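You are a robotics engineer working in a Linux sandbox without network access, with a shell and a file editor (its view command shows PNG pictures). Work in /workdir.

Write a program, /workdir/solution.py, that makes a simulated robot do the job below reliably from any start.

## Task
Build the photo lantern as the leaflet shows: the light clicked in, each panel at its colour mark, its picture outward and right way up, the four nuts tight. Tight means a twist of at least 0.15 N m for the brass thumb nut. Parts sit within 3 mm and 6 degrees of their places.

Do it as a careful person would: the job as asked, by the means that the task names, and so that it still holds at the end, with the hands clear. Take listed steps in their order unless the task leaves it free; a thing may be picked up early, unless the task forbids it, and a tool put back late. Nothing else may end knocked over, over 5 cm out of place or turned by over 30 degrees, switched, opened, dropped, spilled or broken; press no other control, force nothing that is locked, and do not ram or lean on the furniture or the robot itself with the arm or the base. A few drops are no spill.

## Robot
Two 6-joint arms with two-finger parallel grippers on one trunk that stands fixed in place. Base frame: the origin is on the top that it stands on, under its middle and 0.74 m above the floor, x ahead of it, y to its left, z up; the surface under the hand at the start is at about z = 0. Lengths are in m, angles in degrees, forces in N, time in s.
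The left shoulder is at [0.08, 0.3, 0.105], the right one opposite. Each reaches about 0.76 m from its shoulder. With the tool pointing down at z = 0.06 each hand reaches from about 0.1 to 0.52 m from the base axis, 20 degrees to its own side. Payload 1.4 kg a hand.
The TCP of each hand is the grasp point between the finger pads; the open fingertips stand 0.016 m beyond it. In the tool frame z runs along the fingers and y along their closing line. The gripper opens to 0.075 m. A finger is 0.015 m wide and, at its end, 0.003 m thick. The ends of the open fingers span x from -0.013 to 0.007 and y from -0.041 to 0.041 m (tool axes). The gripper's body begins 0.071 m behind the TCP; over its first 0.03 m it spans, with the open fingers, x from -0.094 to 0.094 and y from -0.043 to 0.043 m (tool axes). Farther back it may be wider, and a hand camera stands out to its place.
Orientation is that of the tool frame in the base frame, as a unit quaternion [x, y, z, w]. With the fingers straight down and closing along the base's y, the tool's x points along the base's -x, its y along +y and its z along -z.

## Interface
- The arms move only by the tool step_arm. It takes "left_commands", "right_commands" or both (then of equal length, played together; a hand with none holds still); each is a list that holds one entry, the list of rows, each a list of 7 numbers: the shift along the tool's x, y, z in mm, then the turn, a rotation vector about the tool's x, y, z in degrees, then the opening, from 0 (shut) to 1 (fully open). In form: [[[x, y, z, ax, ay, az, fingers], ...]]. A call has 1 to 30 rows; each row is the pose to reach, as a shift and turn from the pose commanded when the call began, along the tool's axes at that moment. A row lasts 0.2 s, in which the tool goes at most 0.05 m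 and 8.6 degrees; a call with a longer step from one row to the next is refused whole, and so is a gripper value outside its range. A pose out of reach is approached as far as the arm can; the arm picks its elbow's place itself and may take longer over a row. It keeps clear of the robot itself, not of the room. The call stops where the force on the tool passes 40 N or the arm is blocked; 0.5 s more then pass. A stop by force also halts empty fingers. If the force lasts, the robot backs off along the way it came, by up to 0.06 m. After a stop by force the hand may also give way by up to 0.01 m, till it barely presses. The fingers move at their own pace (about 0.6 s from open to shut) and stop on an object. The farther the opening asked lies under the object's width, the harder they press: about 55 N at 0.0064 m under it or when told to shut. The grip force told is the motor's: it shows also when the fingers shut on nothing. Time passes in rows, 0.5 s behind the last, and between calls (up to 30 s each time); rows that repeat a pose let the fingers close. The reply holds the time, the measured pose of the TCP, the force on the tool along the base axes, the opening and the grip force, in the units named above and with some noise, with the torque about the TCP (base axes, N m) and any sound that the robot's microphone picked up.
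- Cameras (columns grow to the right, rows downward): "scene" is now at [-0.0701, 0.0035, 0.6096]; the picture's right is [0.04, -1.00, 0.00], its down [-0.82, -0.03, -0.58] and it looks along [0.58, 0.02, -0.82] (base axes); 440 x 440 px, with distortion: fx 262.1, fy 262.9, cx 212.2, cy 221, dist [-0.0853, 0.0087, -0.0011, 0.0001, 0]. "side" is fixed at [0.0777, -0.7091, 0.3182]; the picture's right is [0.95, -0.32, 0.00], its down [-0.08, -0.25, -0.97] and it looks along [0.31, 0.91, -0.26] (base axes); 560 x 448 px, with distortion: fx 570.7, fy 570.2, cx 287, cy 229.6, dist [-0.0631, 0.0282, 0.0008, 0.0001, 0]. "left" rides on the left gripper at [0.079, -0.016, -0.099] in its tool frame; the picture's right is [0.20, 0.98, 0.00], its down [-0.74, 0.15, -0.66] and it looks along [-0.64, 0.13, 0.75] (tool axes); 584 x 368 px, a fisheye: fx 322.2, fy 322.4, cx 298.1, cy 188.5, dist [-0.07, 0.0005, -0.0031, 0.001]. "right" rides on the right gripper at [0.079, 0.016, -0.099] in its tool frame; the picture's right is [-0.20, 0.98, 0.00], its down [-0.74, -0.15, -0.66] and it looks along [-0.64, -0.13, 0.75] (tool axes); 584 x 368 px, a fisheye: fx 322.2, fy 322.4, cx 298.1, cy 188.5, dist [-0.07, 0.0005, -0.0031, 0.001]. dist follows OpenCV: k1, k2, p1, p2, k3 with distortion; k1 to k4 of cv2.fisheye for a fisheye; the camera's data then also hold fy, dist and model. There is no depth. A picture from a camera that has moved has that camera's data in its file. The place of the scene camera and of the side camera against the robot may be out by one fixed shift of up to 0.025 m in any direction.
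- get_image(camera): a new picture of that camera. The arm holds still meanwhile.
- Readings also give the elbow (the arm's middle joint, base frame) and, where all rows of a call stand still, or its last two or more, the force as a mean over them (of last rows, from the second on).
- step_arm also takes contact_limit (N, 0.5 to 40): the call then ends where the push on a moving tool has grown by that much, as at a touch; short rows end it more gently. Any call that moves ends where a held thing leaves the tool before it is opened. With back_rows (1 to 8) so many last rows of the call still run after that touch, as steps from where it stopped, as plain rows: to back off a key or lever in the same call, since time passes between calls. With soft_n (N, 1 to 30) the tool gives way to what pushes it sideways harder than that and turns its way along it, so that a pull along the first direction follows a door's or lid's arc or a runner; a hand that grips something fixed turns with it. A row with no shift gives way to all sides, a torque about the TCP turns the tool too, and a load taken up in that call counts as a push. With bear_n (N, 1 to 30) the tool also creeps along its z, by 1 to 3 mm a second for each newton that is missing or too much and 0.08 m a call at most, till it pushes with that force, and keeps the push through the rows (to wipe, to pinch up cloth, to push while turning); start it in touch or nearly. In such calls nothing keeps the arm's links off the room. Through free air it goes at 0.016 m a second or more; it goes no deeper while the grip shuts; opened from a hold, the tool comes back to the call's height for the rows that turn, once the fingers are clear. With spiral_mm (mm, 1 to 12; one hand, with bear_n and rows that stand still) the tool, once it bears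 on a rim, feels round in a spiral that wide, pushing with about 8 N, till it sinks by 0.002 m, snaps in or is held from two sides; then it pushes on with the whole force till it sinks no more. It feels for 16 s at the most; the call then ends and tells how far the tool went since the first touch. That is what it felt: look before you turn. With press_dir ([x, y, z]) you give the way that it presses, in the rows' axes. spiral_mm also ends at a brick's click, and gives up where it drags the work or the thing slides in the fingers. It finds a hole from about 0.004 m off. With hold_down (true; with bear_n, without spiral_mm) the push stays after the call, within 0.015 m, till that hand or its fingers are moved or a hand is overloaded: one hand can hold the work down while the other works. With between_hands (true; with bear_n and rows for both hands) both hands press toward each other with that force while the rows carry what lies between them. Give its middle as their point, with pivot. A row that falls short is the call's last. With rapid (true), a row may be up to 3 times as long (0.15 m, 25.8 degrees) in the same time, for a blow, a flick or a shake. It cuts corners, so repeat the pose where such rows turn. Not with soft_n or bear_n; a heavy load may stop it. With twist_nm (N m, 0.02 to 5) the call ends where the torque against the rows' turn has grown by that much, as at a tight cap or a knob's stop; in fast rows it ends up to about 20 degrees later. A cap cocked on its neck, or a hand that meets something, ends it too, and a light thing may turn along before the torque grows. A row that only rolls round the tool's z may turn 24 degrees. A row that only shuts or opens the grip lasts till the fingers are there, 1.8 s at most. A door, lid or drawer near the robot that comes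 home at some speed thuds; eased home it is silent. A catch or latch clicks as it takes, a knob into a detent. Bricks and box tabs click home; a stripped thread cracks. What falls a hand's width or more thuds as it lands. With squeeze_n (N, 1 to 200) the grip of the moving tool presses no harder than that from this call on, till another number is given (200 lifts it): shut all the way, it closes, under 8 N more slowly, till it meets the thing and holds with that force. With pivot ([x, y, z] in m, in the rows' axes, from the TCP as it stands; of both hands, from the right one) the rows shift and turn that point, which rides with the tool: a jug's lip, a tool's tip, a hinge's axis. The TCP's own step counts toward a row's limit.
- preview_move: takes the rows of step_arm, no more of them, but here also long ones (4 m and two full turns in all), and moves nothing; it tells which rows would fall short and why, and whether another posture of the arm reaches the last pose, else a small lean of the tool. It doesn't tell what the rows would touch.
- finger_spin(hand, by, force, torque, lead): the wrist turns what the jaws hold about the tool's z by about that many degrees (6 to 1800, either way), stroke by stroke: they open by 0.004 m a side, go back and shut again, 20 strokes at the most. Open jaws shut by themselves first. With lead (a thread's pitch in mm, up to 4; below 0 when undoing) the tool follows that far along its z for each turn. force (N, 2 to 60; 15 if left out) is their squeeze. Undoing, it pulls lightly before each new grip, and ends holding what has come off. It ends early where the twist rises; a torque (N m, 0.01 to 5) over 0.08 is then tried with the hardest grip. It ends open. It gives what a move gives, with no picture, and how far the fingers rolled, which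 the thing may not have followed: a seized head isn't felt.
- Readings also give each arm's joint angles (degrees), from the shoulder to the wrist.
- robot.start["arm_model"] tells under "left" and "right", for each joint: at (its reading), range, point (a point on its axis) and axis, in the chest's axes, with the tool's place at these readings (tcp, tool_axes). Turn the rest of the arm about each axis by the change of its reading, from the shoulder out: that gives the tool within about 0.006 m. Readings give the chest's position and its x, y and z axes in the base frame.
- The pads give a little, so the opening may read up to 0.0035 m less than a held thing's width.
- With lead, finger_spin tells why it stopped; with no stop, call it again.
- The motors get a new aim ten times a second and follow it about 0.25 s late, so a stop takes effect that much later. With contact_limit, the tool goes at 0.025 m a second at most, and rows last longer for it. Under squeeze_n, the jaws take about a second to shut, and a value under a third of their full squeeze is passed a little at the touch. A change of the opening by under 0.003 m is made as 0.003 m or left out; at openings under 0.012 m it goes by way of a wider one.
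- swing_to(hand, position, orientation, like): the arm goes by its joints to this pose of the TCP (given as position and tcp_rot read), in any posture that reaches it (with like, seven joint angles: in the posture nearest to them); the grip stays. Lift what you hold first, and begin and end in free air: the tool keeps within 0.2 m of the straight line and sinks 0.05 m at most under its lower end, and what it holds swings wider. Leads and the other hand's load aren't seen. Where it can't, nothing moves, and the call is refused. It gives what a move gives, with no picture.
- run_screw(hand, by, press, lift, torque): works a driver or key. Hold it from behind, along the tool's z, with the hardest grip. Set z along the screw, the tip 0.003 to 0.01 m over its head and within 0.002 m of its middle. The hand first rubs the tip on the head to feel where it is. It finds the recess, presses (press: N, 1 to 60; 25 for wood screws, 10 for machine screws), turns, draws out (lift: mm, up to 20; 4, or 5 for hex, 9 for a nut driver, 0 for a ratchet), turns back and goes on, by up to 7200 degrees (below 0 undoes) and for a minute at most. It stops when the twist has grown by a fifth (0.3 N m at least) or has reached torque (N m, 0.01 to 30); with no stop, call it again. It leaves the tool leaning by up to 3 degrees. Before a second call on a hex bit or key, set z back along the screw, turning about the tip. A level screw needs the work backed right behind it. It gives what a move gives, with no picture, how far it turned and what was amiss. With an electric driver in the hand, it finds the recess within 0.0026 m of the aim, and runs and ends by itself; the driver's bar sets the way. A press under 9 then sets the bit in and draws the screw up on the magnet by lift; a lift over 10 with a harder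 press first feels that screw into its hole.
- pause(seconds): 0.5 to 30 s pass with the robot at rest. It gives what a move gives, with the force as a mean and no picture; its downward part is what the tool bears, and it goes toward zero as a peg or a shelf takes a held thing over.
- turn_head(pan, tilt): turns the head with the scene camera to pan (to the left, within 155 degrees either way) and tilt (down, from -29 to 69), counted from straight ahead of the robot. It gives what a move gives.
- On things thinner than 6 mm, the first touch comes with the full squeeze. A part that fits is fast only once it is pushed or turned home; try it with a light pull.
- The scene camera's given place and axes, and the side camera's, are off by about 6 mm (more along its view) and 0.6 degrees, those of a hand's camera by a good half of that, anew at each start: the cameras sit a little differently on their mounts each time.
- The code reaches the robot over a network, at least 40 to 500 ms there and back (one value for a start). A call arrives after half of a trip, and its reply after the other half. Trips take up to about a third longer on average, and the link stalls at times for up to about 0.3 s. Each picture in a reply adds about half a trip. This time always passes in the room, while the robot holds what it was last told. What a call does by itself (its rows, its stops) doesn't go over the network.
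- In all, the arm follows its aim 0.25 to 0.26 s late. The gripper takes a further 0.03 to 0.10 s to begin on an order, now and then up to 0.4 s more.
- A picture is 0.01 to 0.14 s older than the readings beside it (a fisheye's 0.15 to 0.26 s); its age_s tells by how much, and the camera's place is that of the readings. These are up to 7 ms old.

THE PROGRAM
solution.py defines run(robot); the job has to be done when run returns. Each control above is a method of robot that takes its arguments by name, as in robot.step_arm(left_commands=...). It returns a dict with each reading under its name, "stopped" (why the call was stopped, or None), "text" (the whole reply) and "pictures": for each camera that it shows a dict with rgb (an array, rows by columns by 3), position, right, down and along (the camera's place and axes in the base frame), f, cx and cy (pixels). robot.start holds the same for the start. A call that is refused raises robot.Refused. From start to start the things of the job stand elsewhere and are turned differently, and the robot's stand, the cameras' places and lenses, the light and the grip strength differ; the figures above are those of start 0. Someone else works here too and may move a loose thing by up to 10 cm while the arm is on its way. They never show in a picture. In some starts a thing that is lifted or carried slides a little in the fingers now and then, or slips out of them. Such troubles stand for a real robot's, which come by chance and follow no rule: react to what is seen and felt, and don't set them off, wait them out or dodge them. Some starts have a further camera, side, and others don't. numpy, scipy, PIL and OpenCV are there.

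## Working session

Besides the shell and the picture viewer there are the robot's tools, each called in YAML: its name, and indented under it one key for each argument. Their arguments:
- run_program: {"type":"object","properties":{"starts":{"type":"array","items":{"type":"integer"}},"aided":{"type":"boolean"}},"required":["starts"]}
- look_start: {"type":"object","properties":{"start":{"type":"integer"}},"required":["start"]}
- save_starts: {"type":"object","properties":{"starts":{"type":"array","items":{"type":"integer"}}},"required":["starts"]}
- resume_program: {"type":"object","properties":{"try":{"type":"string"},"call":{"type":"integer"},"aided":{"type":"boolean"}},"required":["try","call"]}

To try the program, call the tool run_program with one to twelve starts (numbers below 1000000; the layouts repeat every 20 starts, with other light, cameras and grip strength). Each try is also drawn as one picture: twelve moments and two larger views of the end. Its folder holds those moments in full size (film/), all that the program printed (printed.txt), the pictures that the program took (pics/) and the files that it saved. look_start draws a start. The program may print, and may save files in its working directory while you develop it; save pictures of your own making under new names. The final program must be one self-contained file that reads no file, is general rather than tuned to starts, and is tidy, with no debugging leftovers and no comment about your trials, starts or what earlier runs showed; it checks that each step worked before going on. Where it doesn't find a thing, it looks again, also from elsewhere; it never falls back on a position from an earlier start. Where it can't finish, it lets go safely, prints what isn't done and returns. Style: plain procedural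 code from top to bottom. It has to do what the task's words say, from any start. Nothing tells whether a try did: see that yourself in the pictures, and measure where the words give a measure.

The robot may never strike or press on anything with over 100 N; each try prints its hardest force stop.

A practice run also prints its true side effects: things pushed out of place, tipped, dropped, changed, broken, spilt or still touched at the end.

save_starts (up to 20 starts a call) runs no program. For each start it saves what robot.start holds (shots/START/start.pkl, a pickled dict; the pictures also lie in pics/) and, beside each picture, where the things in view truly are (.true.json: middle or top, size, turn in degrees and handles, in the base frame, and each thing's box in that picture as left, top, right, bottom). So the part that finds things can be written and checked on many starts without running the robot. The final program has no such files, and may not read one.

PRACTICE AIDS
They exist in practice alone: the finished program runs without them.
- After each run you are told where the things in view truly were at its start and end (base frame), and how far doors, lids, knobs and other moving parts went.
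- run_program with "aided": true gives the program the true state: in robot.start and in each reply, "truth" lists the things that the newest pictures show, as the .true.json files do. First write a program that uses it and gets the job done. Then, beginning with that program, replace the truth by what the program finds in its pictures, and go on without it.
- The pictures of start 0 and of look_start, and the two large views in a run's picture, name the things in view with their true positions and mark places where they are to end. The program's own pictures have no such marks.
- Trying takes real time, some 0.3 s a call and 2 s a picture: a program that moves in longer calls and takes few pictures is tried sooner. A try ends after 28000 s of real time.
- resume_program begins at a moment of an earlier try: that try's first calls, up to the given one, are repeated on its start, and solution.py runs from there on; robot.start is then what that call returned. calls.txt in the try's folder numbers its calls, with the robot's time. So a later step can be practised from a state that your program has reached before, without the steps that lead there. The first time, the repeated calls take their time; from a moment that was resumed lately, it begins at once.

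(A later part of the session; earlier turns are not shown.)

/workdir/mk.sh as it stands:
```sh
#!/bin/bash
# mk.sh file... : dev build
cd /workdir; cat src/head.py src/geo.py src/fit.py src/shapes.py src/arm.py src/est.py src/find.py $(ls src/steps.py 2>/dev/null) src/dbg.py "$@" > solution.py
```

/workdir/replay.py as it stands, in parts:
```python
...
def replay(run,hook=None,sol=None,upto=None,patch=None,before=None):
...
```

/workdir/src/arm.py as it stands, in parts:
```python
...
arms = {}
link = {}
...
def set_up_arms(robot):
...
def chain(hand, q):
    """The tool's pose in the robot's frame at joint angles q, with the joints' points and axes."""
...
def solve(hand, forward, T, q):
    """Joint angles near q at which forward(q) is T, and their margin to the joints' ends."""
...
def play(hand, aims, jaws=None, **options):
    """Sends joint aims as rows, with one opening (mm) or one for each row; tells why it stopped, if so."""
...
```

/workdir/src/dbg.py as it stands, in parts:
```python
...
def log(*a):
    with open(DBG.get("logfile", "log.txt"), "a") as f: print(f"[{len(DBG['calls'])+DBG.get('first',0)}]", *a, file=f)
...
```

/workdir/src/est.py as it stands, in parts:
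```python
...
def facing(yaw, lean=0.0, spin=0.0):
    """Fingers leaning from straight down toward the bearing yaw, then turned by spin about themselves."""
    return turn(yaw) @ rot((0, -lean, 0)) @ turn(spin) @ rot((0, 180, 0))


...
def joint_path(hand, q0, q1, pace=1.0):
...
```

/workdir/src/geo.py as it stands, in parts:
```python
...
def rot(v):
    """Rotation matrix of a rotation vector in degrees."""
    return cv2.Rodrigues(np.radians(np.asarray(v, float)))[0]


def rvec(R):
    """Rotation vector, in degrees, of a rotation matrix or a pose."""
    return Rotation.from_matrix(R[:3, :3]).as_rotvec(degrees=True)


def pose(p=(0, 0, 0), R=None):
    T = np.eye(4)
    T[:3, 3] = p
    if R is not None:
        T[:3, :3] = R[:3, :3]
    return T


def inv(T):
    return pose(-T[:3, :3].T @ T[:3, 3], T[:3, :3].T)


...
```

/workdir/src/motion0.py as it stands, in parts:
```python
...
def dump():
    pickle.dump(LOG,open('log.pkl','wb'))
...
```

View /workdir/view/a.png

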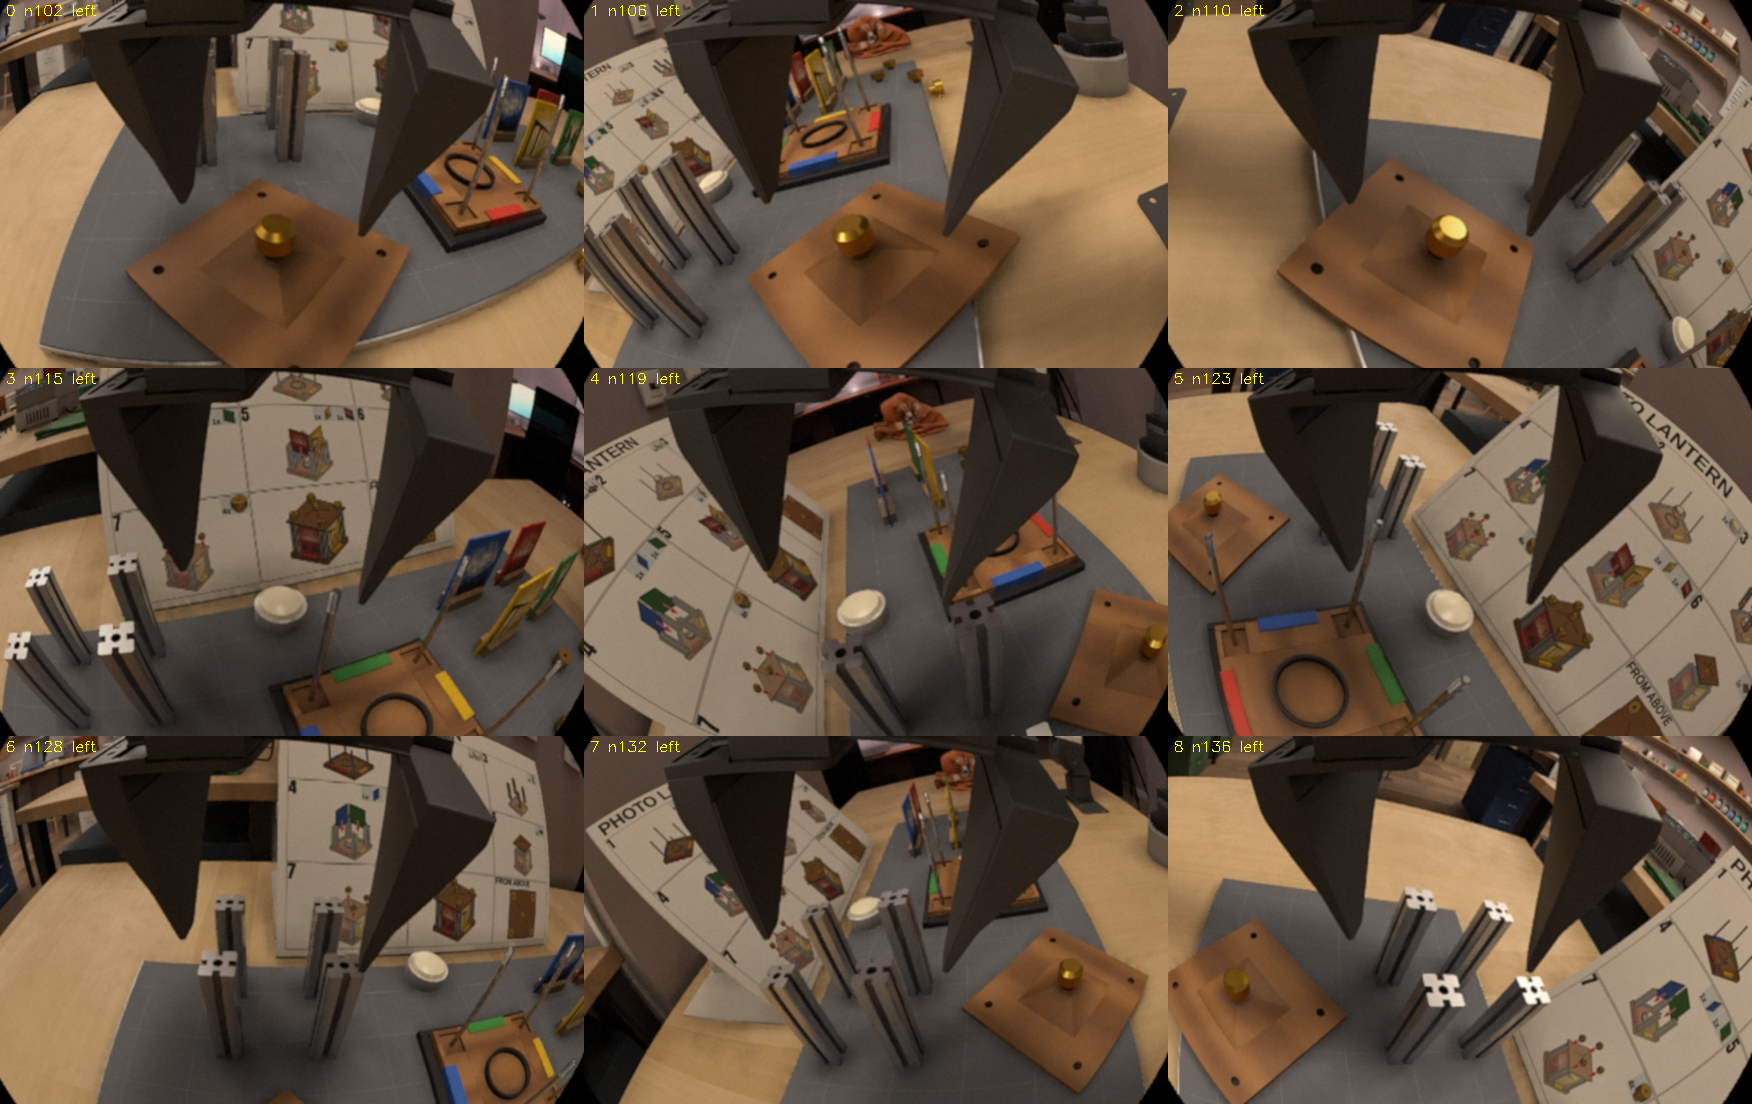

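View /workdir/view/b.png

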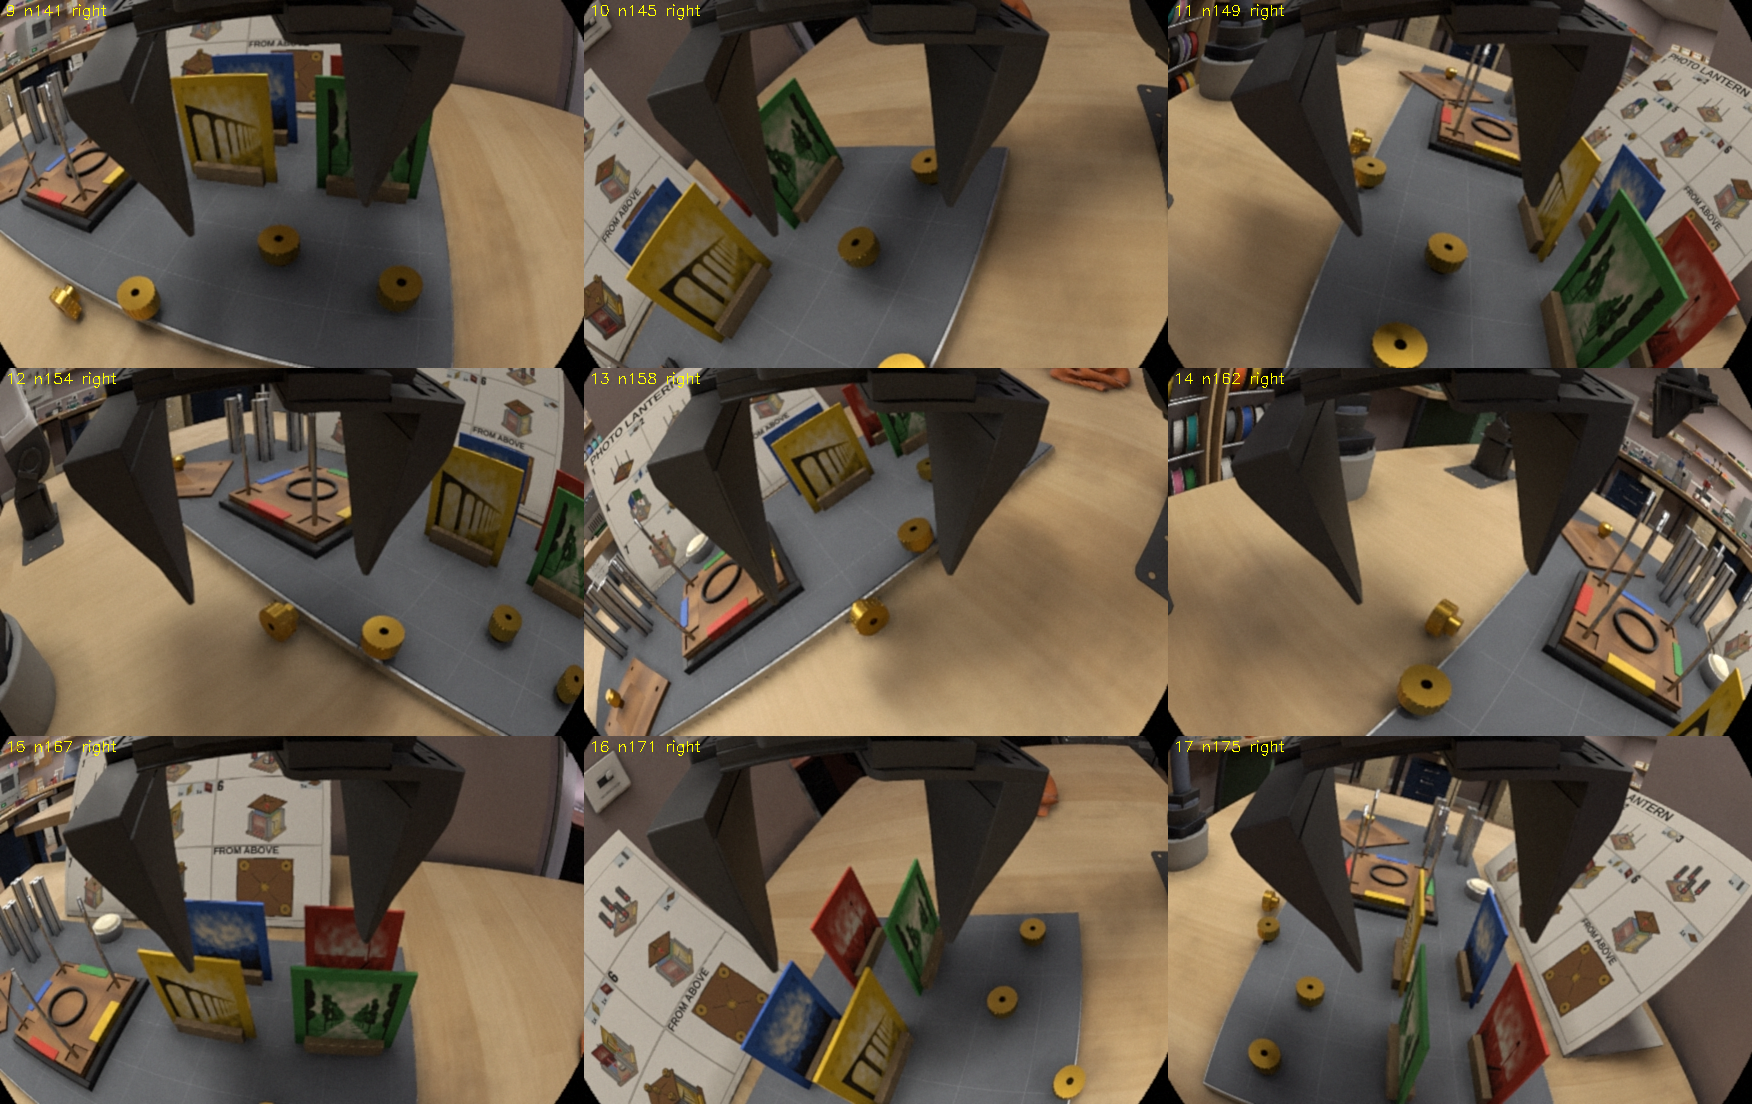

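View /workdir/view/c.png

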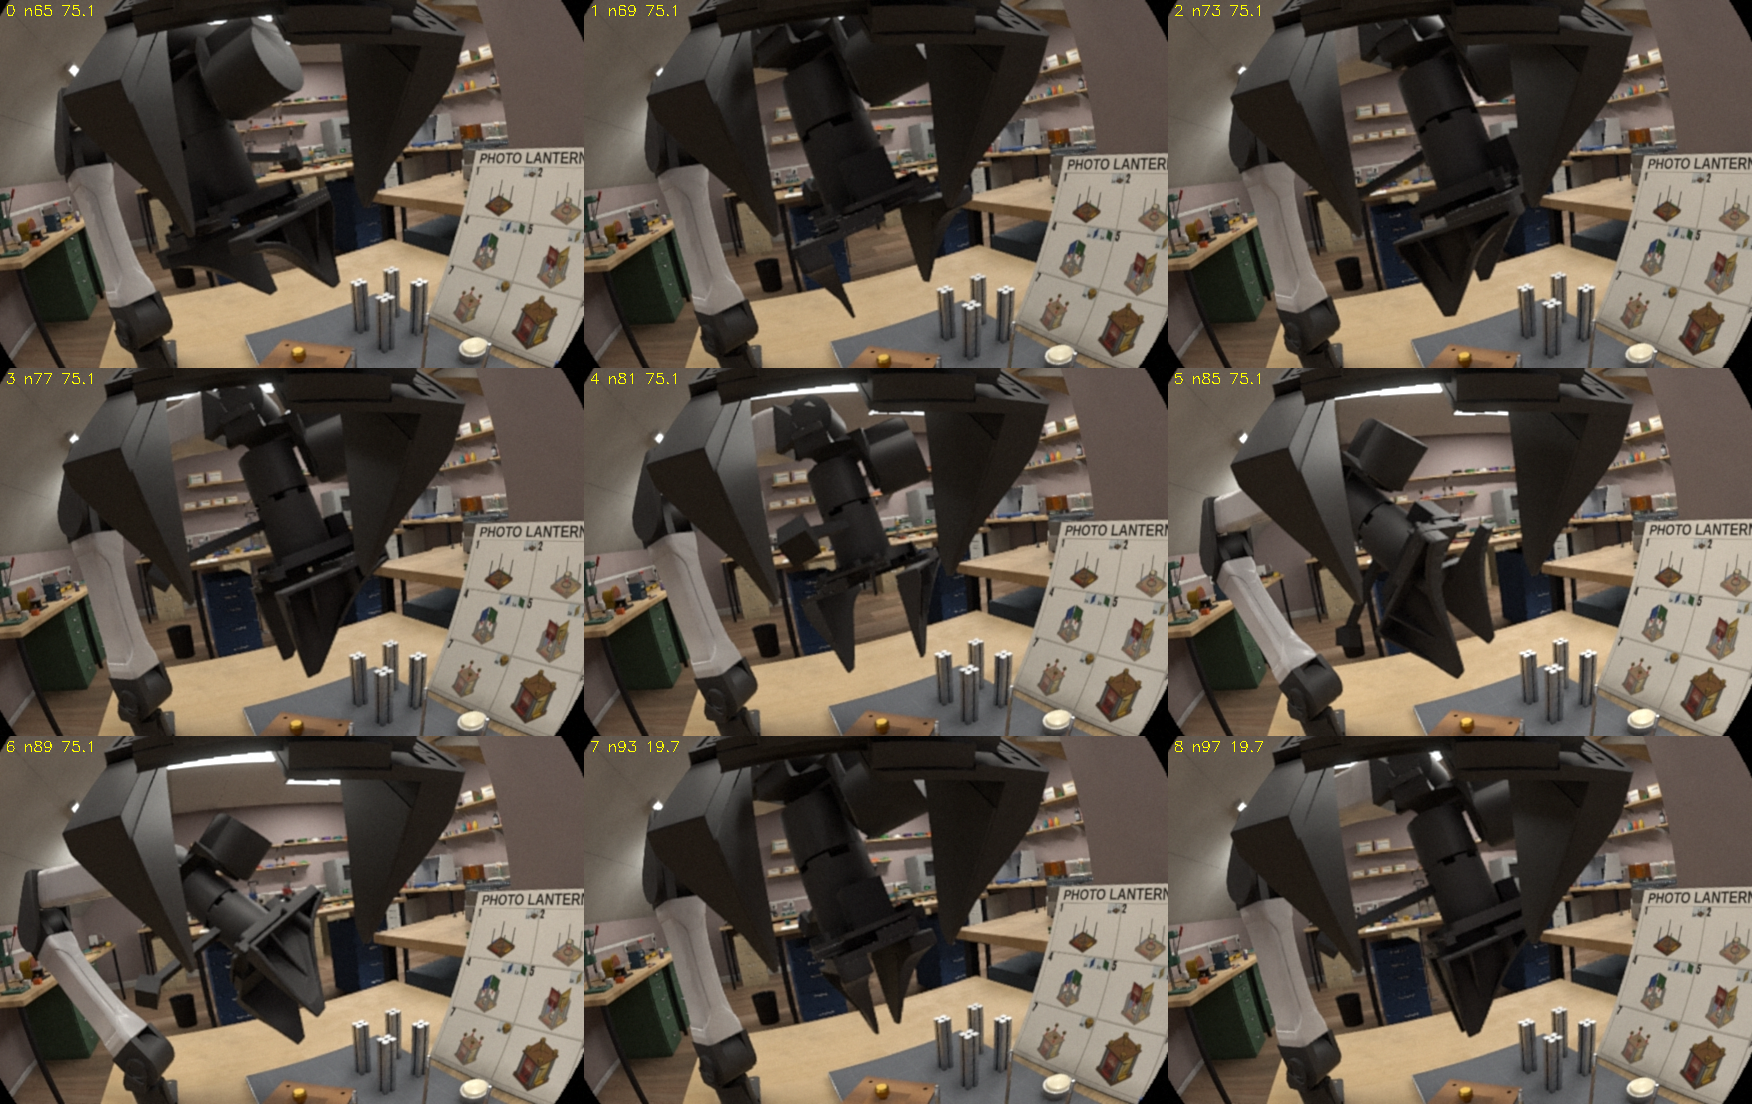

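```bash
cd /workdir && cat > src/exp4.py <<'E'
def main(robot):
    set_up_arms(robot)
    h='left';A=arms[h];rng=np.random.default_rng(1);out=[]
    def go(tag,aims):
        play(h,list(aims));out.append((tag,np.array(aims),A['q'].copy(),link['reply']['time'],A['force']))
    T0=A['home']
    q1=solve(h,lambda q:chain(h,q)[0],pose(T0[:3,3]+(-6,0,45),rot((0,-12,0))@T0[:3,:3]),A['q'])[0]
    go('mv',joint_path(h,A['q'],q1))
    q0=solve(h,lambda q:chain(h,q)[0],pose((300,90,225),facing(0,30)),q1)[0]
    go('mv',joint_path(h,q1,q0)+[q0])
    x=0
    for d in [0.07]*22+[-0.07]*36:
        x+=d;go('ramp',[q0+x])
    for s in (0.5,0.7,1.0,1.5,2.5):
        for n in (1,8):
            for sg in (1,-1):
                a=A['aim'];b=q0+sg*s
                go(f'step {s} {n}',[a+(b-a)*(k+1)/n for k in range(n)])
                go('hold',[b])
    for amp,n,hold in ((0,1,1),(1.2,12,1),(1.0,8,2),(2.0,20,1),(1.0,15,2)):
        for k in range(8):
            t=q0+rng.normal(0,0.6,6)
            aims=[t+(-1)**i*amp*(1-0.8*i/n) for i in range(n) for _ in range(hold)][:29]+[t]
            go(f'dither {amp} {n} {hold}',aims)
    pickle.dump(out,open('f.pkl','wb'))
E
./mk.sh src/exp4.py
```

```text
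(no output)
```

run_program:
  starts: [0,1]

```text
start 0: the program ran to its end; ended at 102 s after 93 calls; force stops 0; side effects: none; picture: runs/007_start0/film.png
truly, at the start (base frame, m): lantern post middle [0.457, 0.18, 0.056], turned -90.0 degrees; red lantern panel middle [0.425, -0.23, 0.054], turned -90.0 degrees; lantern post middle [0.395, 0.18, 0.056], turned -90.0 degrees; yellow lantern panel middle [0.359, -0.122, 0.054], turned -90.0 degrees; lantern post middle [0.457, 0.25, 0.056], turned -90.0 degrees; green lantern panel middle [0.359, -0.23, 0.054], turned -90.0 degrees; lantern post middle [0.395, 0.25, 0.056], turned -90.0 degrees; blue lantern panel middle [0.425, -0.122, 0.054], turned -90.0 degrees; lantern roof middle [0.274, 0.211, 0.028], turned -46.0 degrees; lantern puck light middle [0.469, 0.067, 0.023], turned -5.0 degrees; brass thumb nut middle [0.205, -0.065, 0.011], turned 93.0 degrees; brass thumb nut middle [0.226, -0.124, 0.019], turned -26.0 degrees; brass thumb nut middle [0.286, -0.185, 0.019], turned 178.0 degrees; brass thumb nut middle [0.267, -0.254, 0.019], turned -90.0 degrees; lantern base middle [0.333, 0.03, 0.068], turned -90.0 degrees; lantern kit board middle [0.355, 0.03, 0.013], turned -90.0 degrees
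truly, at the end (base frame, m): lantern post middle [0.457, 0.18, 0.056], turned -90.0 degrees; red lantern panel middle [0.425, -0.23, 0.054], turned -90.0 degrees; lantern post middle [0.395, 0.18, 0.056], turned -90.0 degrees; yellow lantern panel middle [0.359, -0.122, 0.054], turned -90.0 degrees; lantern post middle [0.457, 0.25, 0.056], turned -90.0 degrees; green lantern panel middle [0.359, -0.23, 0.054], turned -90.0 degrees; lantern post middle [0.395, 0.25, 0.056], turned -90.0 degrees; blue lantern panel middle [0.425, -0.122, 0.054], turned -90.0 degrees; lantern roof middle [0.274, 0.211, 0.028], turned -46.0 degrees; lantern puck light middle [0.469, 0.067, 0.023], turned -5.0 degrees; brass thumb nut middle [0.205, -0.065, 0.011], turned 93.0 degrees; brass thumb nut middle [0.226, -0.124, 0.019], turned -26.0 degrees; brass thumb nut middle [0.286, -0.185, 0.019], turned 178.0 degrees; brass thumb nut middle [0.267, -0.254, 0.019], turned -90.0 degrees; lantern base middle [0.333, 0.03, 0.068], turned -90.0 degrees; lantern kit board middle [0.355, 0.03, 0.013], turned -90.0 degrees
~^^^^^^^^^^^^^^
  File "solution.py", line 528, in play
    reply = note_reply(link["robot"].step_arm(**{hand + "_commands": [rows]}, **options))
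                       ~~~~~~~~~~~~~~~~~~~~~~^^^^^^^^^^^^^^^^^^^^^^^^^^^^^^^^^^^^^^^^^^^
  File "solution.py", line 941, in call
    r = getattr(s.r, k)(**kw); DBG["calls"].append((k, kw, r)); return r
           ~~~~~~~~~~~~^^
Refused: row 1 steps farther than a row can; nothing moved

start 1: the program ran to its end; ended at 105 s after 93 calls; force stops 0; side effects: none; picture: runs/007_start1/film.png
truly, at the start (base frame, m): lantern post middle [0.407, 0.18, 0.056], turned -90.0 degrees; red lantern panel middle [0.375, -0.23, 0.054], turned -90.0 degrees; lantern post middle [0.345, 0.18, 0.056], turned -90.0 degrees; yellow lantern panel middle [0.309, -0.122, 0.054], turned -90.0 degrees; lantern post middle [0.407, 0.25, 0.056], turned -90.0 degrees; green lantern panel middle [0.309, -0.23, 0.054], turned -90.0 degrees; lantern post middle [0.345, 0.25, 0.056], turned -90.0 degrees; blue lantern panel middle [0.375, -0.122, 0.054], turned -90.0 degrees; lantern roof middle [0.239, 0.308, 0.028], turned -66.0 degrees; lantern puck light middle [0.393, -0.022, 0.023], turned -101.0 degrees; brass thumb nut middle [0.232, -0.075, 0.019], turned 100.0 degrees; brass thumb nut middle [0.209, -0.173, 0.019], turned 111.0 degrees; brass thumb nut middle [0.129, -0.197, 0.009], turned 71.0 degrees; brass thumb nut middle [0.217, -0.254, 0.019], turned -90.0 degrees; lantern base middle [0.283, 0.03, 0.068], turned -90.0 degrees; lantern kit board middle [0.305, 0.03, 0.013], turned -90.0 degrees
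truly, at the end (base frame, m): lantern post middle [0.407, 0.18, 0.056], turned -90.0 degrees; red lantern panel middle [0.375, -0.23, 0.054], turned -90.0 degrees; lantern post middle [0.345, 0.18, 0.056], turned -90.0 degrees; yellow lantern panel middle [0.309, -0.122, 0.054], turned -90.0 degrees; lantern post middle [0.407, 0.25, 0.056], turned -90.0 degrees; green lantern panel middle [0.309, -0.23, 0.054], turned -90.0 degrees; lantern post middle [0.345, 0.25, 0.056], turned -90.0 degrees; blue lantern panel middle [0.375, -0.122, 0.054], turned -90.0 degrees; lantern roof middle [0.239, 0.308, 0.028], turned -66.0 degrees; lantern puck light middle [0.393, -0.022, 0.023], turned -101.0 degrees; brass thumb nut middle [0.232, -0.075, 0.019], turned 100.0 degrees; brass thumb nut middle [0.209, -0.173, 0.019], turned 111.0 degrees; brass thumb nut middle [0.129, -0.197, 0.009], turned 71.0 degrees; brass thumb nut middle [0.217, -0.254, 0.019], turned -90.0 degrees; lantern base middle [0.283, 0.03, 0.068], turned -90.0 degrees; lantern kit board middle [0.305, 0.03, 0.013], turned -90.0 degrees
~^^^^^^^^^^^^^^
  File "solution.py", line 528, in play
    reply = note_reply(link["robot"].step_arm(**{hand + "_commands": [rows]}, **options))
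                       ~~~~~~~~~~~~~~~~~~~~~~^^^^^^^^^^^^^^^^^^^^^^^^^^^^^^^^^^^^^^^^^^^
  File "solution.py", line 941, in call
    r = getattr(s.r, k)(**kw); DBG["calls"].append((k, kw, r)); return r
           ~~~~~~~~~~~~^^
Refused: row 1 steps farther than a row can; nothing moved
```

```bash
cd /workdir && cat > t5.py <<'E'
from replay import *
import sys
rows=[]
def before(g,i,k,kw):
    A=g['arms']['left'];rows.append((A['aim'].copy(),A['q'].copy(),A.get('force',np.zeros(3)).copy(),len(kw['left_commands'][0])))
g=replay(sys.argv[1],before=before)
q0=rows[2][0]
np.set_printoptions(precision=2,suppress=True,linewidth=200,formatter={'float':lambda v:f'{v:5.2f}'})
for i,(a,q,f,n) in enumerate(rows[2:]):
    if i>58 or i%2==0: print(i,rows[i+1][3],f'{(a-q0)[0]:5.2f}',q-q0,a-q,f)
E
OMP_NUM_THREADS=1 python3 t5.py runs/007_start0
```

```text
0 10  0.00 [-0.11  0.01  0.19  0.11  0.00  0.06] [ 0.11 -0.01 -0.19 -0.11 -0.00 -0.06] [ 1.40 -0.10  0.90]
2 1  0.14 [-0.18  0.16  0.15  0.16 -0.19  0.07] [ 0.32 -0.02 -0.01 -0.02  0.33  0.07] [-1.30  0.10 -1.00]
4 1  0.28 [ 0.19  0.20  0.27  0.27  0.06  0.20] [ 0.09  0.08  0.01  0.01  0.22  0.08] [ 1.40 -0.10  0.70]
6 1  0.42 [ 0.33  0.18  0.49  0.20  0.19  0.35] [ 0.09  0.24 -0.07  0.22  0.23  0.07] [ 0.20 -0.20  0.80]
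8 1  0.56 [ 0.50  0.18  0.76  0.13  0.39  0.40] [ 0.06  0.38 -0.20  0.43  0.17  0.16] [-0.10  0.50  0.70]
10 1  0.70 [ 0.64  0.53  0.93  0.48  0.55  0.45] [ 0.06  0.17 -0.23  0.22  0.15  0.25] [-0.70  1.40 -1.80]
12 1  0.84 [ 0.84  0.44  1.26  0.48  0.62  0.69] [-0.00  0.40 -0.42  0.36  0.22  0.15] [-0.20  0.10  1.30]
14 1  0.98 [ 0.98  0.58  1.25  0.64  0.73  0.74] [ 0.00  0.40 -0.27  0.34  0.25  0.24] [-0.60  0.20  0.30]
16 1  1.12 [ 0.90  0.91  1.38  0.66  0.82  1.10] [ 0.22  0.21 -0.26  0.46  0.30  0.02] [ 0.10 -0.40 -0.10]
18 1  1.26 [ 1.09  1.09  1.47  1.03  1.10  1.25] [ 0.17  0.17 -0.21  0.23  0.16  0.01] [ 1.00 -0.10 -0.40]
20 1  1.40 [ 1.37  1.13  1.47  1.11  1.35  1.52] [ 0.03  0.27 -0.07  0.29  0.05 -0.12] [ 1.00 -0.10  0.30]
22 1  1.54 [ 1.32  1.36  1.57  1.10  1.34  1.54] [ 0.22  0.18 -0.03  0.44  0.20 -0.00] [ 0.20  0.20  0.30]
24 1  1.40 [ 1.29  1.69  1.22  1.45  1.29  1.47] [ 0.11 -0.29  0.18 -0.05  0.11 -0.07] [-0.30  1.40 -1.00]
26 1  1.26 [ 1.20  1.54  1.39  0.99  1.40  1.51] [ 0.06 -0.28 -0.13  0.27 -0.14 -0.25] [-1.10  1.10 -0.80]
28 1  1.12 [ 1.16  1.55  1.13  1.23  1.20  1.49] [-0.04 -0.43 -0.01 -0.11 -0.08 -0.37] [-0.40 -0.60  0.80]
30 1  0.98 [ 1.21  1.01  1.41  0.73  1.20  1.03] [-0.23 -0.03 -0.43  0.25 -0.22 -0.05] [ 0.20 -0.70  0.50]
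32 1  0.84 [ 0.96  1.10  0.96  0.86  0.96  0.90] [-0.12 -0.26 -0.12 -0.02 -0.12 -0.06] [-0.30  0.90 -0.60]
34 1  0.70 [ 0.94  0.94  1.03  0.70  0.91  0.95] [-0.24 -0.24 -0.33  0.00 -0.21 -0.25] [ 0.60 -0.80 -0.30]
36 1  0.56 [ 0.98  0.92  0.82  0.69  1.00  0.93] [-0.42 -0.36 -0.26 -0.13 -0.44 -0.37] [ 0.30 -0.30 -0.50]
38 1  0.42 [ 0.63  0.68  0.76  0.37  0.78  0.73] [-0.21 -0.26 -0.34  0.05 -0.36 -0.31] [-0.60 -0.80  0.00]
40 1  0.28 [ 0.50  0.44  0.48  0.26  0.65  0.50] [-0.22 -0.16 -0.20  0.02 -0.37 -0.22] [ 1.20 -1.10  1.00]
42 1  0.14 [ 0.24  0.58 -0.22  0.58  0.26  0.38] [-0.10 -0.44  0.36 -0.44 -0.12 -0.24] [ 0.20 -1.20  0.50]
44 1  0.00 [ 0.20  0.29 -0.17  0.29  0.27  0.35] [-0.20 -0.29  0.17 -0.29 -0.27 -0.35] [ 0.50 -1.40  1.60]
46 1 -0.14 [-0.00  0.00 -0.05 -0.02  0.13  0.20] [-0.14 -0.14 -0.09 -0.12 -0.27 -0.34] [-0.10  0.20 -1.00]
48 1 -0.28 [ 0.05 -0.01 -0.15 -0.09  0.14  0.09] [-0.33 -0.27 -0.13 -0.19 -0.42 -0.37] [ 0.40 -0.20  0.10]
50 1 -0.42 [-0.09  0.00 -0.26 -0.05  0.09 -0.05] [-0.33 -0.42 -0.16 -0.37 -0.51 -0.37] [-0.40  0.40 -1.00]
52 1 -0.56 [-0.44 -0.42 -0.23 -0.57 -0.14 -0.17] [-0.12 -0.14 -0.33  0.01 -0.42 -0.39] [-0.20  0.20 -0.10]
54 1 -0.70 [-0.54 -0.43 -0.69 -0.47 -0.35 -0.30] [-0.16 -0.27 -0.01 -0.23 -0.35 -0.40] [-0.10 -0.30 -0.60]
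56 1 -0.84 [-0.74 -0.64 -0.76 -0.82 -0.63 -0.80] [-0.10 -0.20 -0.08 -0.02 -0.21 -0.04] [-0.20 -0.40  1.20]
58 1 -0.98 [-0.87 -0.87 -0.75 -0.96 -0.68 -0.87] [-0.11 -0.11 -0.23 -0.02 -0.30 -0.11] [ 0.40 -1.50  1.40]
59 1  0.50 [ 0.25 -0.24  0.66  0.08  0.35  0.28] [ 0.25  0.74 -0.16  0.42  0.15  0.22] [-0.50  0.50  1.20]
60 1  0.50 [ 0.32 -0.16  0.57  0.17  0.28  0.26] [ 0.18  0.66 -0.07  0.33  0.22  0.24] [ 0.60  0.00  0.80]
61 1 -0.50 [-0.19 -0.38 -0.03 -0.38 -0.24 -0.42] [-0.31 -0.12 -0.47 -0.12 -0.26 -0.08] [ 0.80 -1.20  1.20]
62 1 -0.50 [-0.27 -0.43 -0.16 -0.40 -0.28 -0.52] [-0.23 -0.07 -0.34 -0.10 -0.22  0.02] [-0.10  0.80 -0.40]
63 8  0.50 [ 0.14  0.29  0.72  0.31  0.12  0.26] [ 0.36  0.21 -0.22  0.19  0.38  0.24] [-0.30  0.30 -0.20]
64 1  0.50 [ 0.17  0.31  0.68  0.35  0.13  0.29] [ 0.33  0.19 -0.18  0.15  0.37  0.21] [ 0.40  0.80 -0.70]
65 8 -0.50 [-0.47 -0.11 -0.40 -0.25 -0.38 -0.43] [-0.03 -0.39 -0.10 -0.25 -0.12 -0.07] [ 0.50 -1.00 -0.30]
66 1 -0.50 [-0.47 -0.08 -0.43 -0.25 -0.38 -0.43] [-0.03 -0.42 -0.07 -0.25 -0.12 -0.07] [ 0.00  0.20  0.00]
67 1  0.70 [ 0.52  0.15  0.73  0.28  0.48  0.42] [ 0.18  0.55 -0.03  0.42  0.22  0.28] [ 1.60 -1.50  0.80]
68 1  0.70 [ 0.51  0.23  0.71  0.39  0.48  0.44] [ 0.19  0.47 -0.01  0.31  0.22  0.26] [-0.20  0.10  0.40]
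69 1 -0.70 [-0.61 -0.40 -0.27 -0.55 -0.52 -0.62] [-0.09 -0.30 -0.43 -0.15 -0.18 -0.08] [ 0.00 -0.30 -0.30]
70 1 -0.70 [-0.62 -0.38 -0.50 -0.34 -0.51 -0.51] [-0.08 -0.32 -0.20 -0.36 -0.19 -0.19] [ 0.10  0.10 -0.50]
71 8  0.70 [ 0.35  0.34  0.71  0.41  0.25  0.35] [ 0.35  0.36 -0.01  0.29  0.45  0.35] [ 0.60  0.40  1.30]
72 1  0.70 [ 0.35  0.33  0.74  0.39  0.25  0.35] [ 0.35  0.37 -0.04  0.31  0.45  0.35] [-0.40 -0.10  0.00]
73 8 -0.70 [-0.70 -0.35 -0.56 -0.38 -0.59 -0.47] [-0.00 -0.35 -0.14 -0.32 -0.11 -0.23] [ 0.60 -0.10 -0.70]
74 1 -0.70 [-0.70 -0.35 -0.56 -0.38 -0.59 -0.47] [-0.00 -0.35 -0.14 -0.32 -0.11 -0.23] [-0.60 -0.10  0.00]
75 1  1.00 [ 0.63  0.38  0.91  0.78  0.67  0.68] [ 0.37  0.62  0.09  0.22  0.33  0.32] [-0.20  0.00  0.40]
76 1  1.00 [ 0.54  0.36  0.91  0.74  0.46  0.49] [ 0.46  0.64  0.09  0.26  0.54  0.51] [ 0.30 -0.30  0.50]
77 1 -1.00 [-0.83 -0.85 -0.42 -0.95 -0.80 -0.74] [-0.17 -0.15 -0.58 -0.05 -0.20 -0.26] [ 0.40  0.10 -1.30]
78 1 -1.00 [-0.79 -0.93 -0.28 -1.08 -0.71 -0.73] [-0.21 -0.07 -0.72  0.08 -0.29 -0.27] [ 0.10  0.70 -0.20]
79 8  1.00 [ 0.78  0.83  0.85  0.96  0.90  1.03] [ 0.22  0.17  0.15  0.04  0.10 -0.03] [-0.80  1.80 -2.10]
80 1  1.00 [ 0.85  0.78  0.93  0.94  0.90  0.98] [ 0.15  0.22  0.07  0.06  0.10  0.02] [ 0.90  0.00  0.10]
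81 8 -1.00 [-1.08 -0.73 -0.92 -0.80 -0.89 -0.89] [ 0.08 -0.27 -0.08 -0.20 -0.11 -0.11] [ 0.70 -1.20  1.30]
82 1 -1.00 [-1.02 -0.80 -0.87 -0.85 -0.79 -0.86] [ 0.02 -0.20 -0.13 -0.15 -0.21 -0.14] [ 0.70 -0.70  0.60]
83 1  1.50 [ 1.15  1.19  1.51  1.43  1.09  1.31] [ 0.35  0.31 -0.01  0.07  0.41  0.19] [-1.10  1.80 -2.00]
84 1  1.50 [ 1.23  1.31  1.42  1.60  1.11  1.43] [ 0.27  0.19  0.08 -0.10  0.39  0.07] [ 0.00  0.50 -0.70]
85 1 -1.50 [-1.57 -1.46 -0.95 -1.70 -1.42 -1.81] [ 0.07 -0.04 -0.55  0.20 -0.08  0.31] [ 0.20 -1.20  1.20]
86 1 -1.50 [-1.52 -1.47 -0.93 -1.78 -1.33 -1.80] [ 0.02 -0.03 -0.57  0.28 -0.17  0.30] [-0.20 -1.40  0.50]
87 8  1.50 [ 1.13  1.08  1.66  1.14  0.87  0.93] [ 0.37  0.42 -0.16  0.36  0.63  0.57] [ 1.10 -1.20  1.00]
88 1  1.50 [ 1.11  1.18  1.60  1.26  0.87  0.93] [ 0.39  0.32 -0.10  0.24  0.63  0.57] [ 0.10 -0.10 -0.50]
89 8 -1.50 [-1.47 -1.33 -1.09 -1.30 -1.56 -1.73] [-0.03 -0.17 -0.41 -0.20  0.06  0.23] [ 0.50  0.30 -0.40]
```

```bash
cd /workdir && cat > t6.py <<'E'
import pickle,numpy as np
st,calls=pickle.load(open('runs/007_start0/log.pkl','rb'))
for k,kw,r in calls[60:80]:
    print(r['left_position'],r['left_tcp_rot'],r['left_joint angles'],'|',r['right_position'],r['right_tcp_rot'],r['right_joint angles'][3:])
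print(calls[60][2]['text']);print(calls[60][2].keys())
p=st['pictures']['left'];print({k:v for k,v in p.items() if k!='rgb'})
E
OMP_NUM_THREADS=1 python3 t6.py
```

```text
[0.2981, 0.0913, 0.223] [0.0, 0.966, 0.004, 0.258] [47.3, 0.7, 0.0, 82.3, 76.1, 111.8, 43.4] | [0.397, -0.2963, 0.1217] [0.0, 1.0, 0.004, -0.012] [73.7, 81.8, 89.6, 0.4]
[0.2977, 0.0909, 0.2229] [0.001, 0.966, 0.004, 0.257] [47.5, 0.7, 0.0, 82.3, 76.1, 111.8, 43.4] | [0.397, -0.2961, 0.1217] [0.0, 1.0, 0.004, -0.012] [73.7, 81.8, 89.6, 0.4]
[0.3008, 0.09, 0.2274] [0.001, 0.965, -0.005, 0.262] [46.9, 0.6, 0.0, 81.6, 75.6, 111.3, 42.5] | [0.397, -0.296, 0.1217] [0.0, 1.0, 0.004, -0.012] [73.7, 81.8, 89.6, 0.4]
[0.3012, 0.0901, 0.2283] [0.001, 0.965, -0.006, 0.263] [46.9, 0.6, 0.0, 81.5, 75.6, 111.3, 42.5] | [0.397, -0.2961, 0.1217] [0.0, 1.0, 0.004, -0.012] [73.7, 81.8, 89.6, 0.4]
[0.298, 0.0913, 0.2196] [0.001, 0.968, 0.008, 0.252] [47.3, 1.3, 0.0, 82.4, 76.3, 111.7, 43.3] | [0.397, -0.2961, 0.1217] [0.0, 1.0, 0.004, -0.012] [73.7, 81.8, 89.6, 0.4]
[0.2979, 0.0912, 0.2197] [0.001, 0.968, 0.008, 0.252] [47.3, 1.2, 0.0, 82.4, 76.3, 111.7, 43.3] | [0.397, -0.2961, 0.1217] [0.0, 1.0, 0.004, -0.012] [73.7, 81.8, 89.6, 0.4]
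[0.3022, 0.0902, 0.2277] [-0.001, 0.965, -0.005, 0.261] [46.6, 0.8, 0.0, 81.3, 75.7, 111.1, 42.6] | [0.397, -0.2961, 0.1217] [0.0, 1.0, 0.004, -0.012] [73.7, 81.8, 89.6, 0.4]
[0.3023, 0.0901, 0.2277] [-0.001, 0.965, -0.005, 0.261] [46.6, 0.8, 0.0, 81.3, 75.7, 111.1, 42.6] | [0.397, -0.2961, 0.1217] [0.0, 1.0, 0.004, -0.012] [73.7, 81.8, 89.6, 0.4]
[0.2972, 0.0905, 0.2205] [0.002, 0.967, 0.008, 0.255] [47.6, 1.1, 0.0, 82.5, 76.2, 112.0, 43.5] | [0.397, -0.2962, 0.1217] [0.0, 1.0, 0.004, -0.012] [73.7, 81.8, 89.6, 0.4]
[0.2971, 0.0907, 0.2201] [0.002, 0.967, 0.009, 0.254] [47.6, 1.1, 0.0, 82.5, 76.2, 112.0, 43.5] | [0.397, -0.2961, 0.1217] [0.0, 1.0, 0.004, -0.012] [73.7, 81.8, 89.6, 0.4]
[0.3026, 0.0904, 0.2288] [-0.001, 0.965, -0.008, 0.263] [46.5, 0.5, 0.0, 81.5, 75.4, 110.9, 42.4] | [0.397, -0.2959, 0.1217] [-0.001, 1.0, 0.004, -0.012] [73.7, 81.8, 89.6, 0.4]
[0.3025, 0.0906, 0.2296] [-0.002, 0.965, -0.008, 0.263] [46.5, 0.4, 0.0, 81.5, 75.4, 111.0, 42.4] | [0.397, -0.2961, 0.1217] [0.0, 1.0, 0.004, -0.012] [73.7, 81.8, 89.6, 0.4]
[0.2973, 0.0909, 0.2194] [0.002, 0.968, 0.009, 0.252] [47.5, 1.2, 0.0, 82.5, 76.3, 111.7, 43.3] | [0.397, -0.2961, 0.1217] [0.0, 1.0, 0.004, -0.012] [73.7, 81.8, 89.6, 0.4]
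[0.2973, 0.0909, 0.2193] [0.002, 0.968, 0.009, 0.252] [47.5, 1.2, 0.0, 82.5, 76.3, 111.7, 43.3] | [0.397, -0.2961, 0.1217] [0.0, 1.0, 0.004, -0.012] [73.7, 81.8, 89.6, 0.4]
[0.3029, 0.0904, 0.2298] [-0.003, 0.965, -0.009, 0.263] [46.5, 0.6, 0.0, 81.1, 75.6, 111.0, 42.6] | [0.397, -0.2961, 0.1217] [0.0, 1.0, 0.004, -0.012] [73.7, 81.8, 89.6, 0.4]
[0.3029, 0.0904, 0.2298] [-0.003, 0.965, -0.009, 0.263] [46.5, 0.6, 0.0, 81.1, 75.6, 111.0, 42.6] | [0.397, -0.2961, 0.1217] [0.0, 1.0, 0.004, -0.012] [73.7, 81.8, 89.6, 0.4]
[0.2958, 0.0918, 0.2181] [0.002, 0.968, 0.014, 0.251] [47.7, 1.3, 0.0, 82.6, 76.7, 112.1, 43.6] | [0.397, -0.2962, 0.1217] [0.0, 1.0, 0.004, -0.012] [73.7, 81.8, 89.6, 0.4]
[0.2958, 0.0918, 0.2181] [0.003, 0.968, 0.013, 0.25] [47.7, 1.3, 0.0, 82.6, 76.7, 112.1, 43.6] | [0.397, -0.2961, 0.1217] [0.0, 1.0, 0.004, -0.012] [73.7, 81.8, 89.6, 0.4]
[0.3036, 0.0901, 0.2322] [-0.003, 0.963, -0.015, 0.267] [46.3, 0.0, 0.0, 81.4, 74.9, 110.7, 42.2] | [0.397, -0.2962, 0.1217] [0.0, 1.0, 0.004, -0.012] [73.7, 81.8, 89.6, 0.4]
[0.3036, 0.0901, 0.2321] [-0.003, 0.963, -0.015, 0.268] [46.3, 0.0, 0.0, 81.4, 74.9, 110.8, 42.2] | [0.397, -0.2961, 0.1217] [0.0, 1.0, 0.004, -0.012] [73.7, 81.8, 89.6, 0.4]
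time: 60.4
left_position: [0.2981, 0.0913, 0.223]
left_tcp_rot: [0.0, 0.966, 0.004, 0.258]
left_contact_force: [-0.5, 0.5, 1.2]
left_ft_torque: [0.04, 0.05, -0.01]
left_opening: 0.0751
left_gripper_force: 0.0
left_joint angles: [47.3, 0.7, 0.0, 82.3, 76.1, 111.8, 43.4]
left_elbow: [0.076, 0.283, 0.369]
right_position: [0.397, -0.2963, 0.1217]
right_tcp_rot: [0.0, 1.0, 0.004, -0.012]
right_contact_force: [0.5, 0.1, -0.5]
right_ft_torque: [0.02, -0.03, 0.03]
right_opening: 0.0751
right_gripper_force: 0.1
right_joint angles: [0.4, 25.9, 0.0, 73.7, 81.8, 89.6, 0.4]
right_elbow: [0.1952, -0.2993, 0.3431]
left joints allow a turn about the tool's z of: [170.0, -70.0]
chest position: [-0.0, -0.0002, 0.1051]
chest axes: [[1.0, 0.0, 0.0], [0.0, 1.0, 0.0], [0.0, 0.0, 1.0]]
head pan, tilt: [2.2, 54.9]
dict_keys(['stopped', 'text', 'time', 'left_position', 'left_tcp_rot', 'left_contact_force', 'left_ft_torque', 'left_opening', 'left_gripper_force', 'left_joint angles', 'left_elbow', 'right_position', 'right_tcp_rot', 'right_contact_force', 'right_ft_torque', 'right_opening', 'right_gripper_force', 'right_joint angles', 'right_elbow', "left joints allow a turn about the tool's z of", 'chest position', 'chest axes', 'head pan, tilt', 'pictures'])
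{'position': array([0.3178, 0.2805, 0.2231]), 'right': array([-0.2049,  0.9787, -0.012 ]), 'down': array([0.7289, 0.1608, 0.6654]), 'along': array([ 0.6532,  0.1276, -0.7463]), 'f': 322.2, 'cx': 298.1, 'cy': 188.5, 'fy': 322.4, 'dist': array([-0.07  ,  0.0005, -0.0031,  0.001 ]), 'model': 'fisheye', 'age_s': 0.244}
```

```bash
cd /workdir && cat > src/exp4.py <<'E'
def main(robot):
    set_up_arms(robot)
    h='left';A=arms[h];rng=np.random.default_rng(1);out=[]
    def go(tag,aims):
        play(h,list(aims));T=chain(h,A['q'])[0];U=chain(h,aims[-1])[0]
        out.append((tag,A['q']-aims[-1],np.r_[T[:3,3]-U[:3,3],rvec(T@inv(U))]))
    T0=A['home']
    q1=solve(h,lambda q:chain(h,q)[0],pose(T0[:3,3]+(-6,0,45),rot((0,-12,0))@T0[:3,:3]),A['q'])[0]
    go('mv',joint_path(h,A['q'],q1))
    q0=solve(h,lambda q:chain(h,q)[0],pose((300,90,225),facing(0,30)),q1)[0]
    go('mv',joint_path(h,q1,q0)+[q0])
    v=np.array([1,-1,-1,1,-1,-1.])
    pats={'plain':[0,0],'d1.0x12':[(-1)**i*(1-0.8*i/12) for i in range(12)]+[0],
      'd0.8x6h2':[(-1)**i*0.8*(1-0.8*i/6) for i in range(6) for _ in (0,1)]+[0],
      'd0.7x14h2':[(-1)**i*0.7*(1-0.8*i/14) for i in range(14) for _ in (0,1)]+[0],
      'step1':[1,1,1,0,0],'step.7':[.8,.8,.8,0,0],'ramp4':[1,1,1,.75,.5,.25,0],'ramp10':[1,1,1]+list(np.linspace(.9,0,10)),
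      'ramp2x6':[1,2,2,2]+list(np.linspace(1.67,0,6)),'d.5x10':[(-1)**i*.5 for i in range(10)]+[0],'d.8x5':[.8,-.7,.6,-.5,.4,0]}
    for name,p in pats.items():
        for k in range(9):
            t=q0+rng.normal(0,0.3,6)
            go(name,[t+v*a for a in p])
    pickle.dump(out,open('f.pkl','wb'))
E
./mk.sh src/exp4.py; cat > t7.py <<'E'
import pickle,numpy as np,sys
np.set_printoptions(linewidth=200,formatter={'float':lambda v:f'{v:5.2f}'})
for r in sys.argv[1:]:
    o=pickle.load(open(r+'/f.pkl','rb'));print(r)
    for tag in dict.fromkeys(x[0] for x in o):
        Q=np.array([x[1] for x in o if x[0]==tag]);X=np.array([x[2] for x in o if x[0]==tag])
        print(f'{tag:10s} mean',X.mean(0),'std',X.std(0),'qstd',Q.std(0))
E
```

```text
(no output)
```

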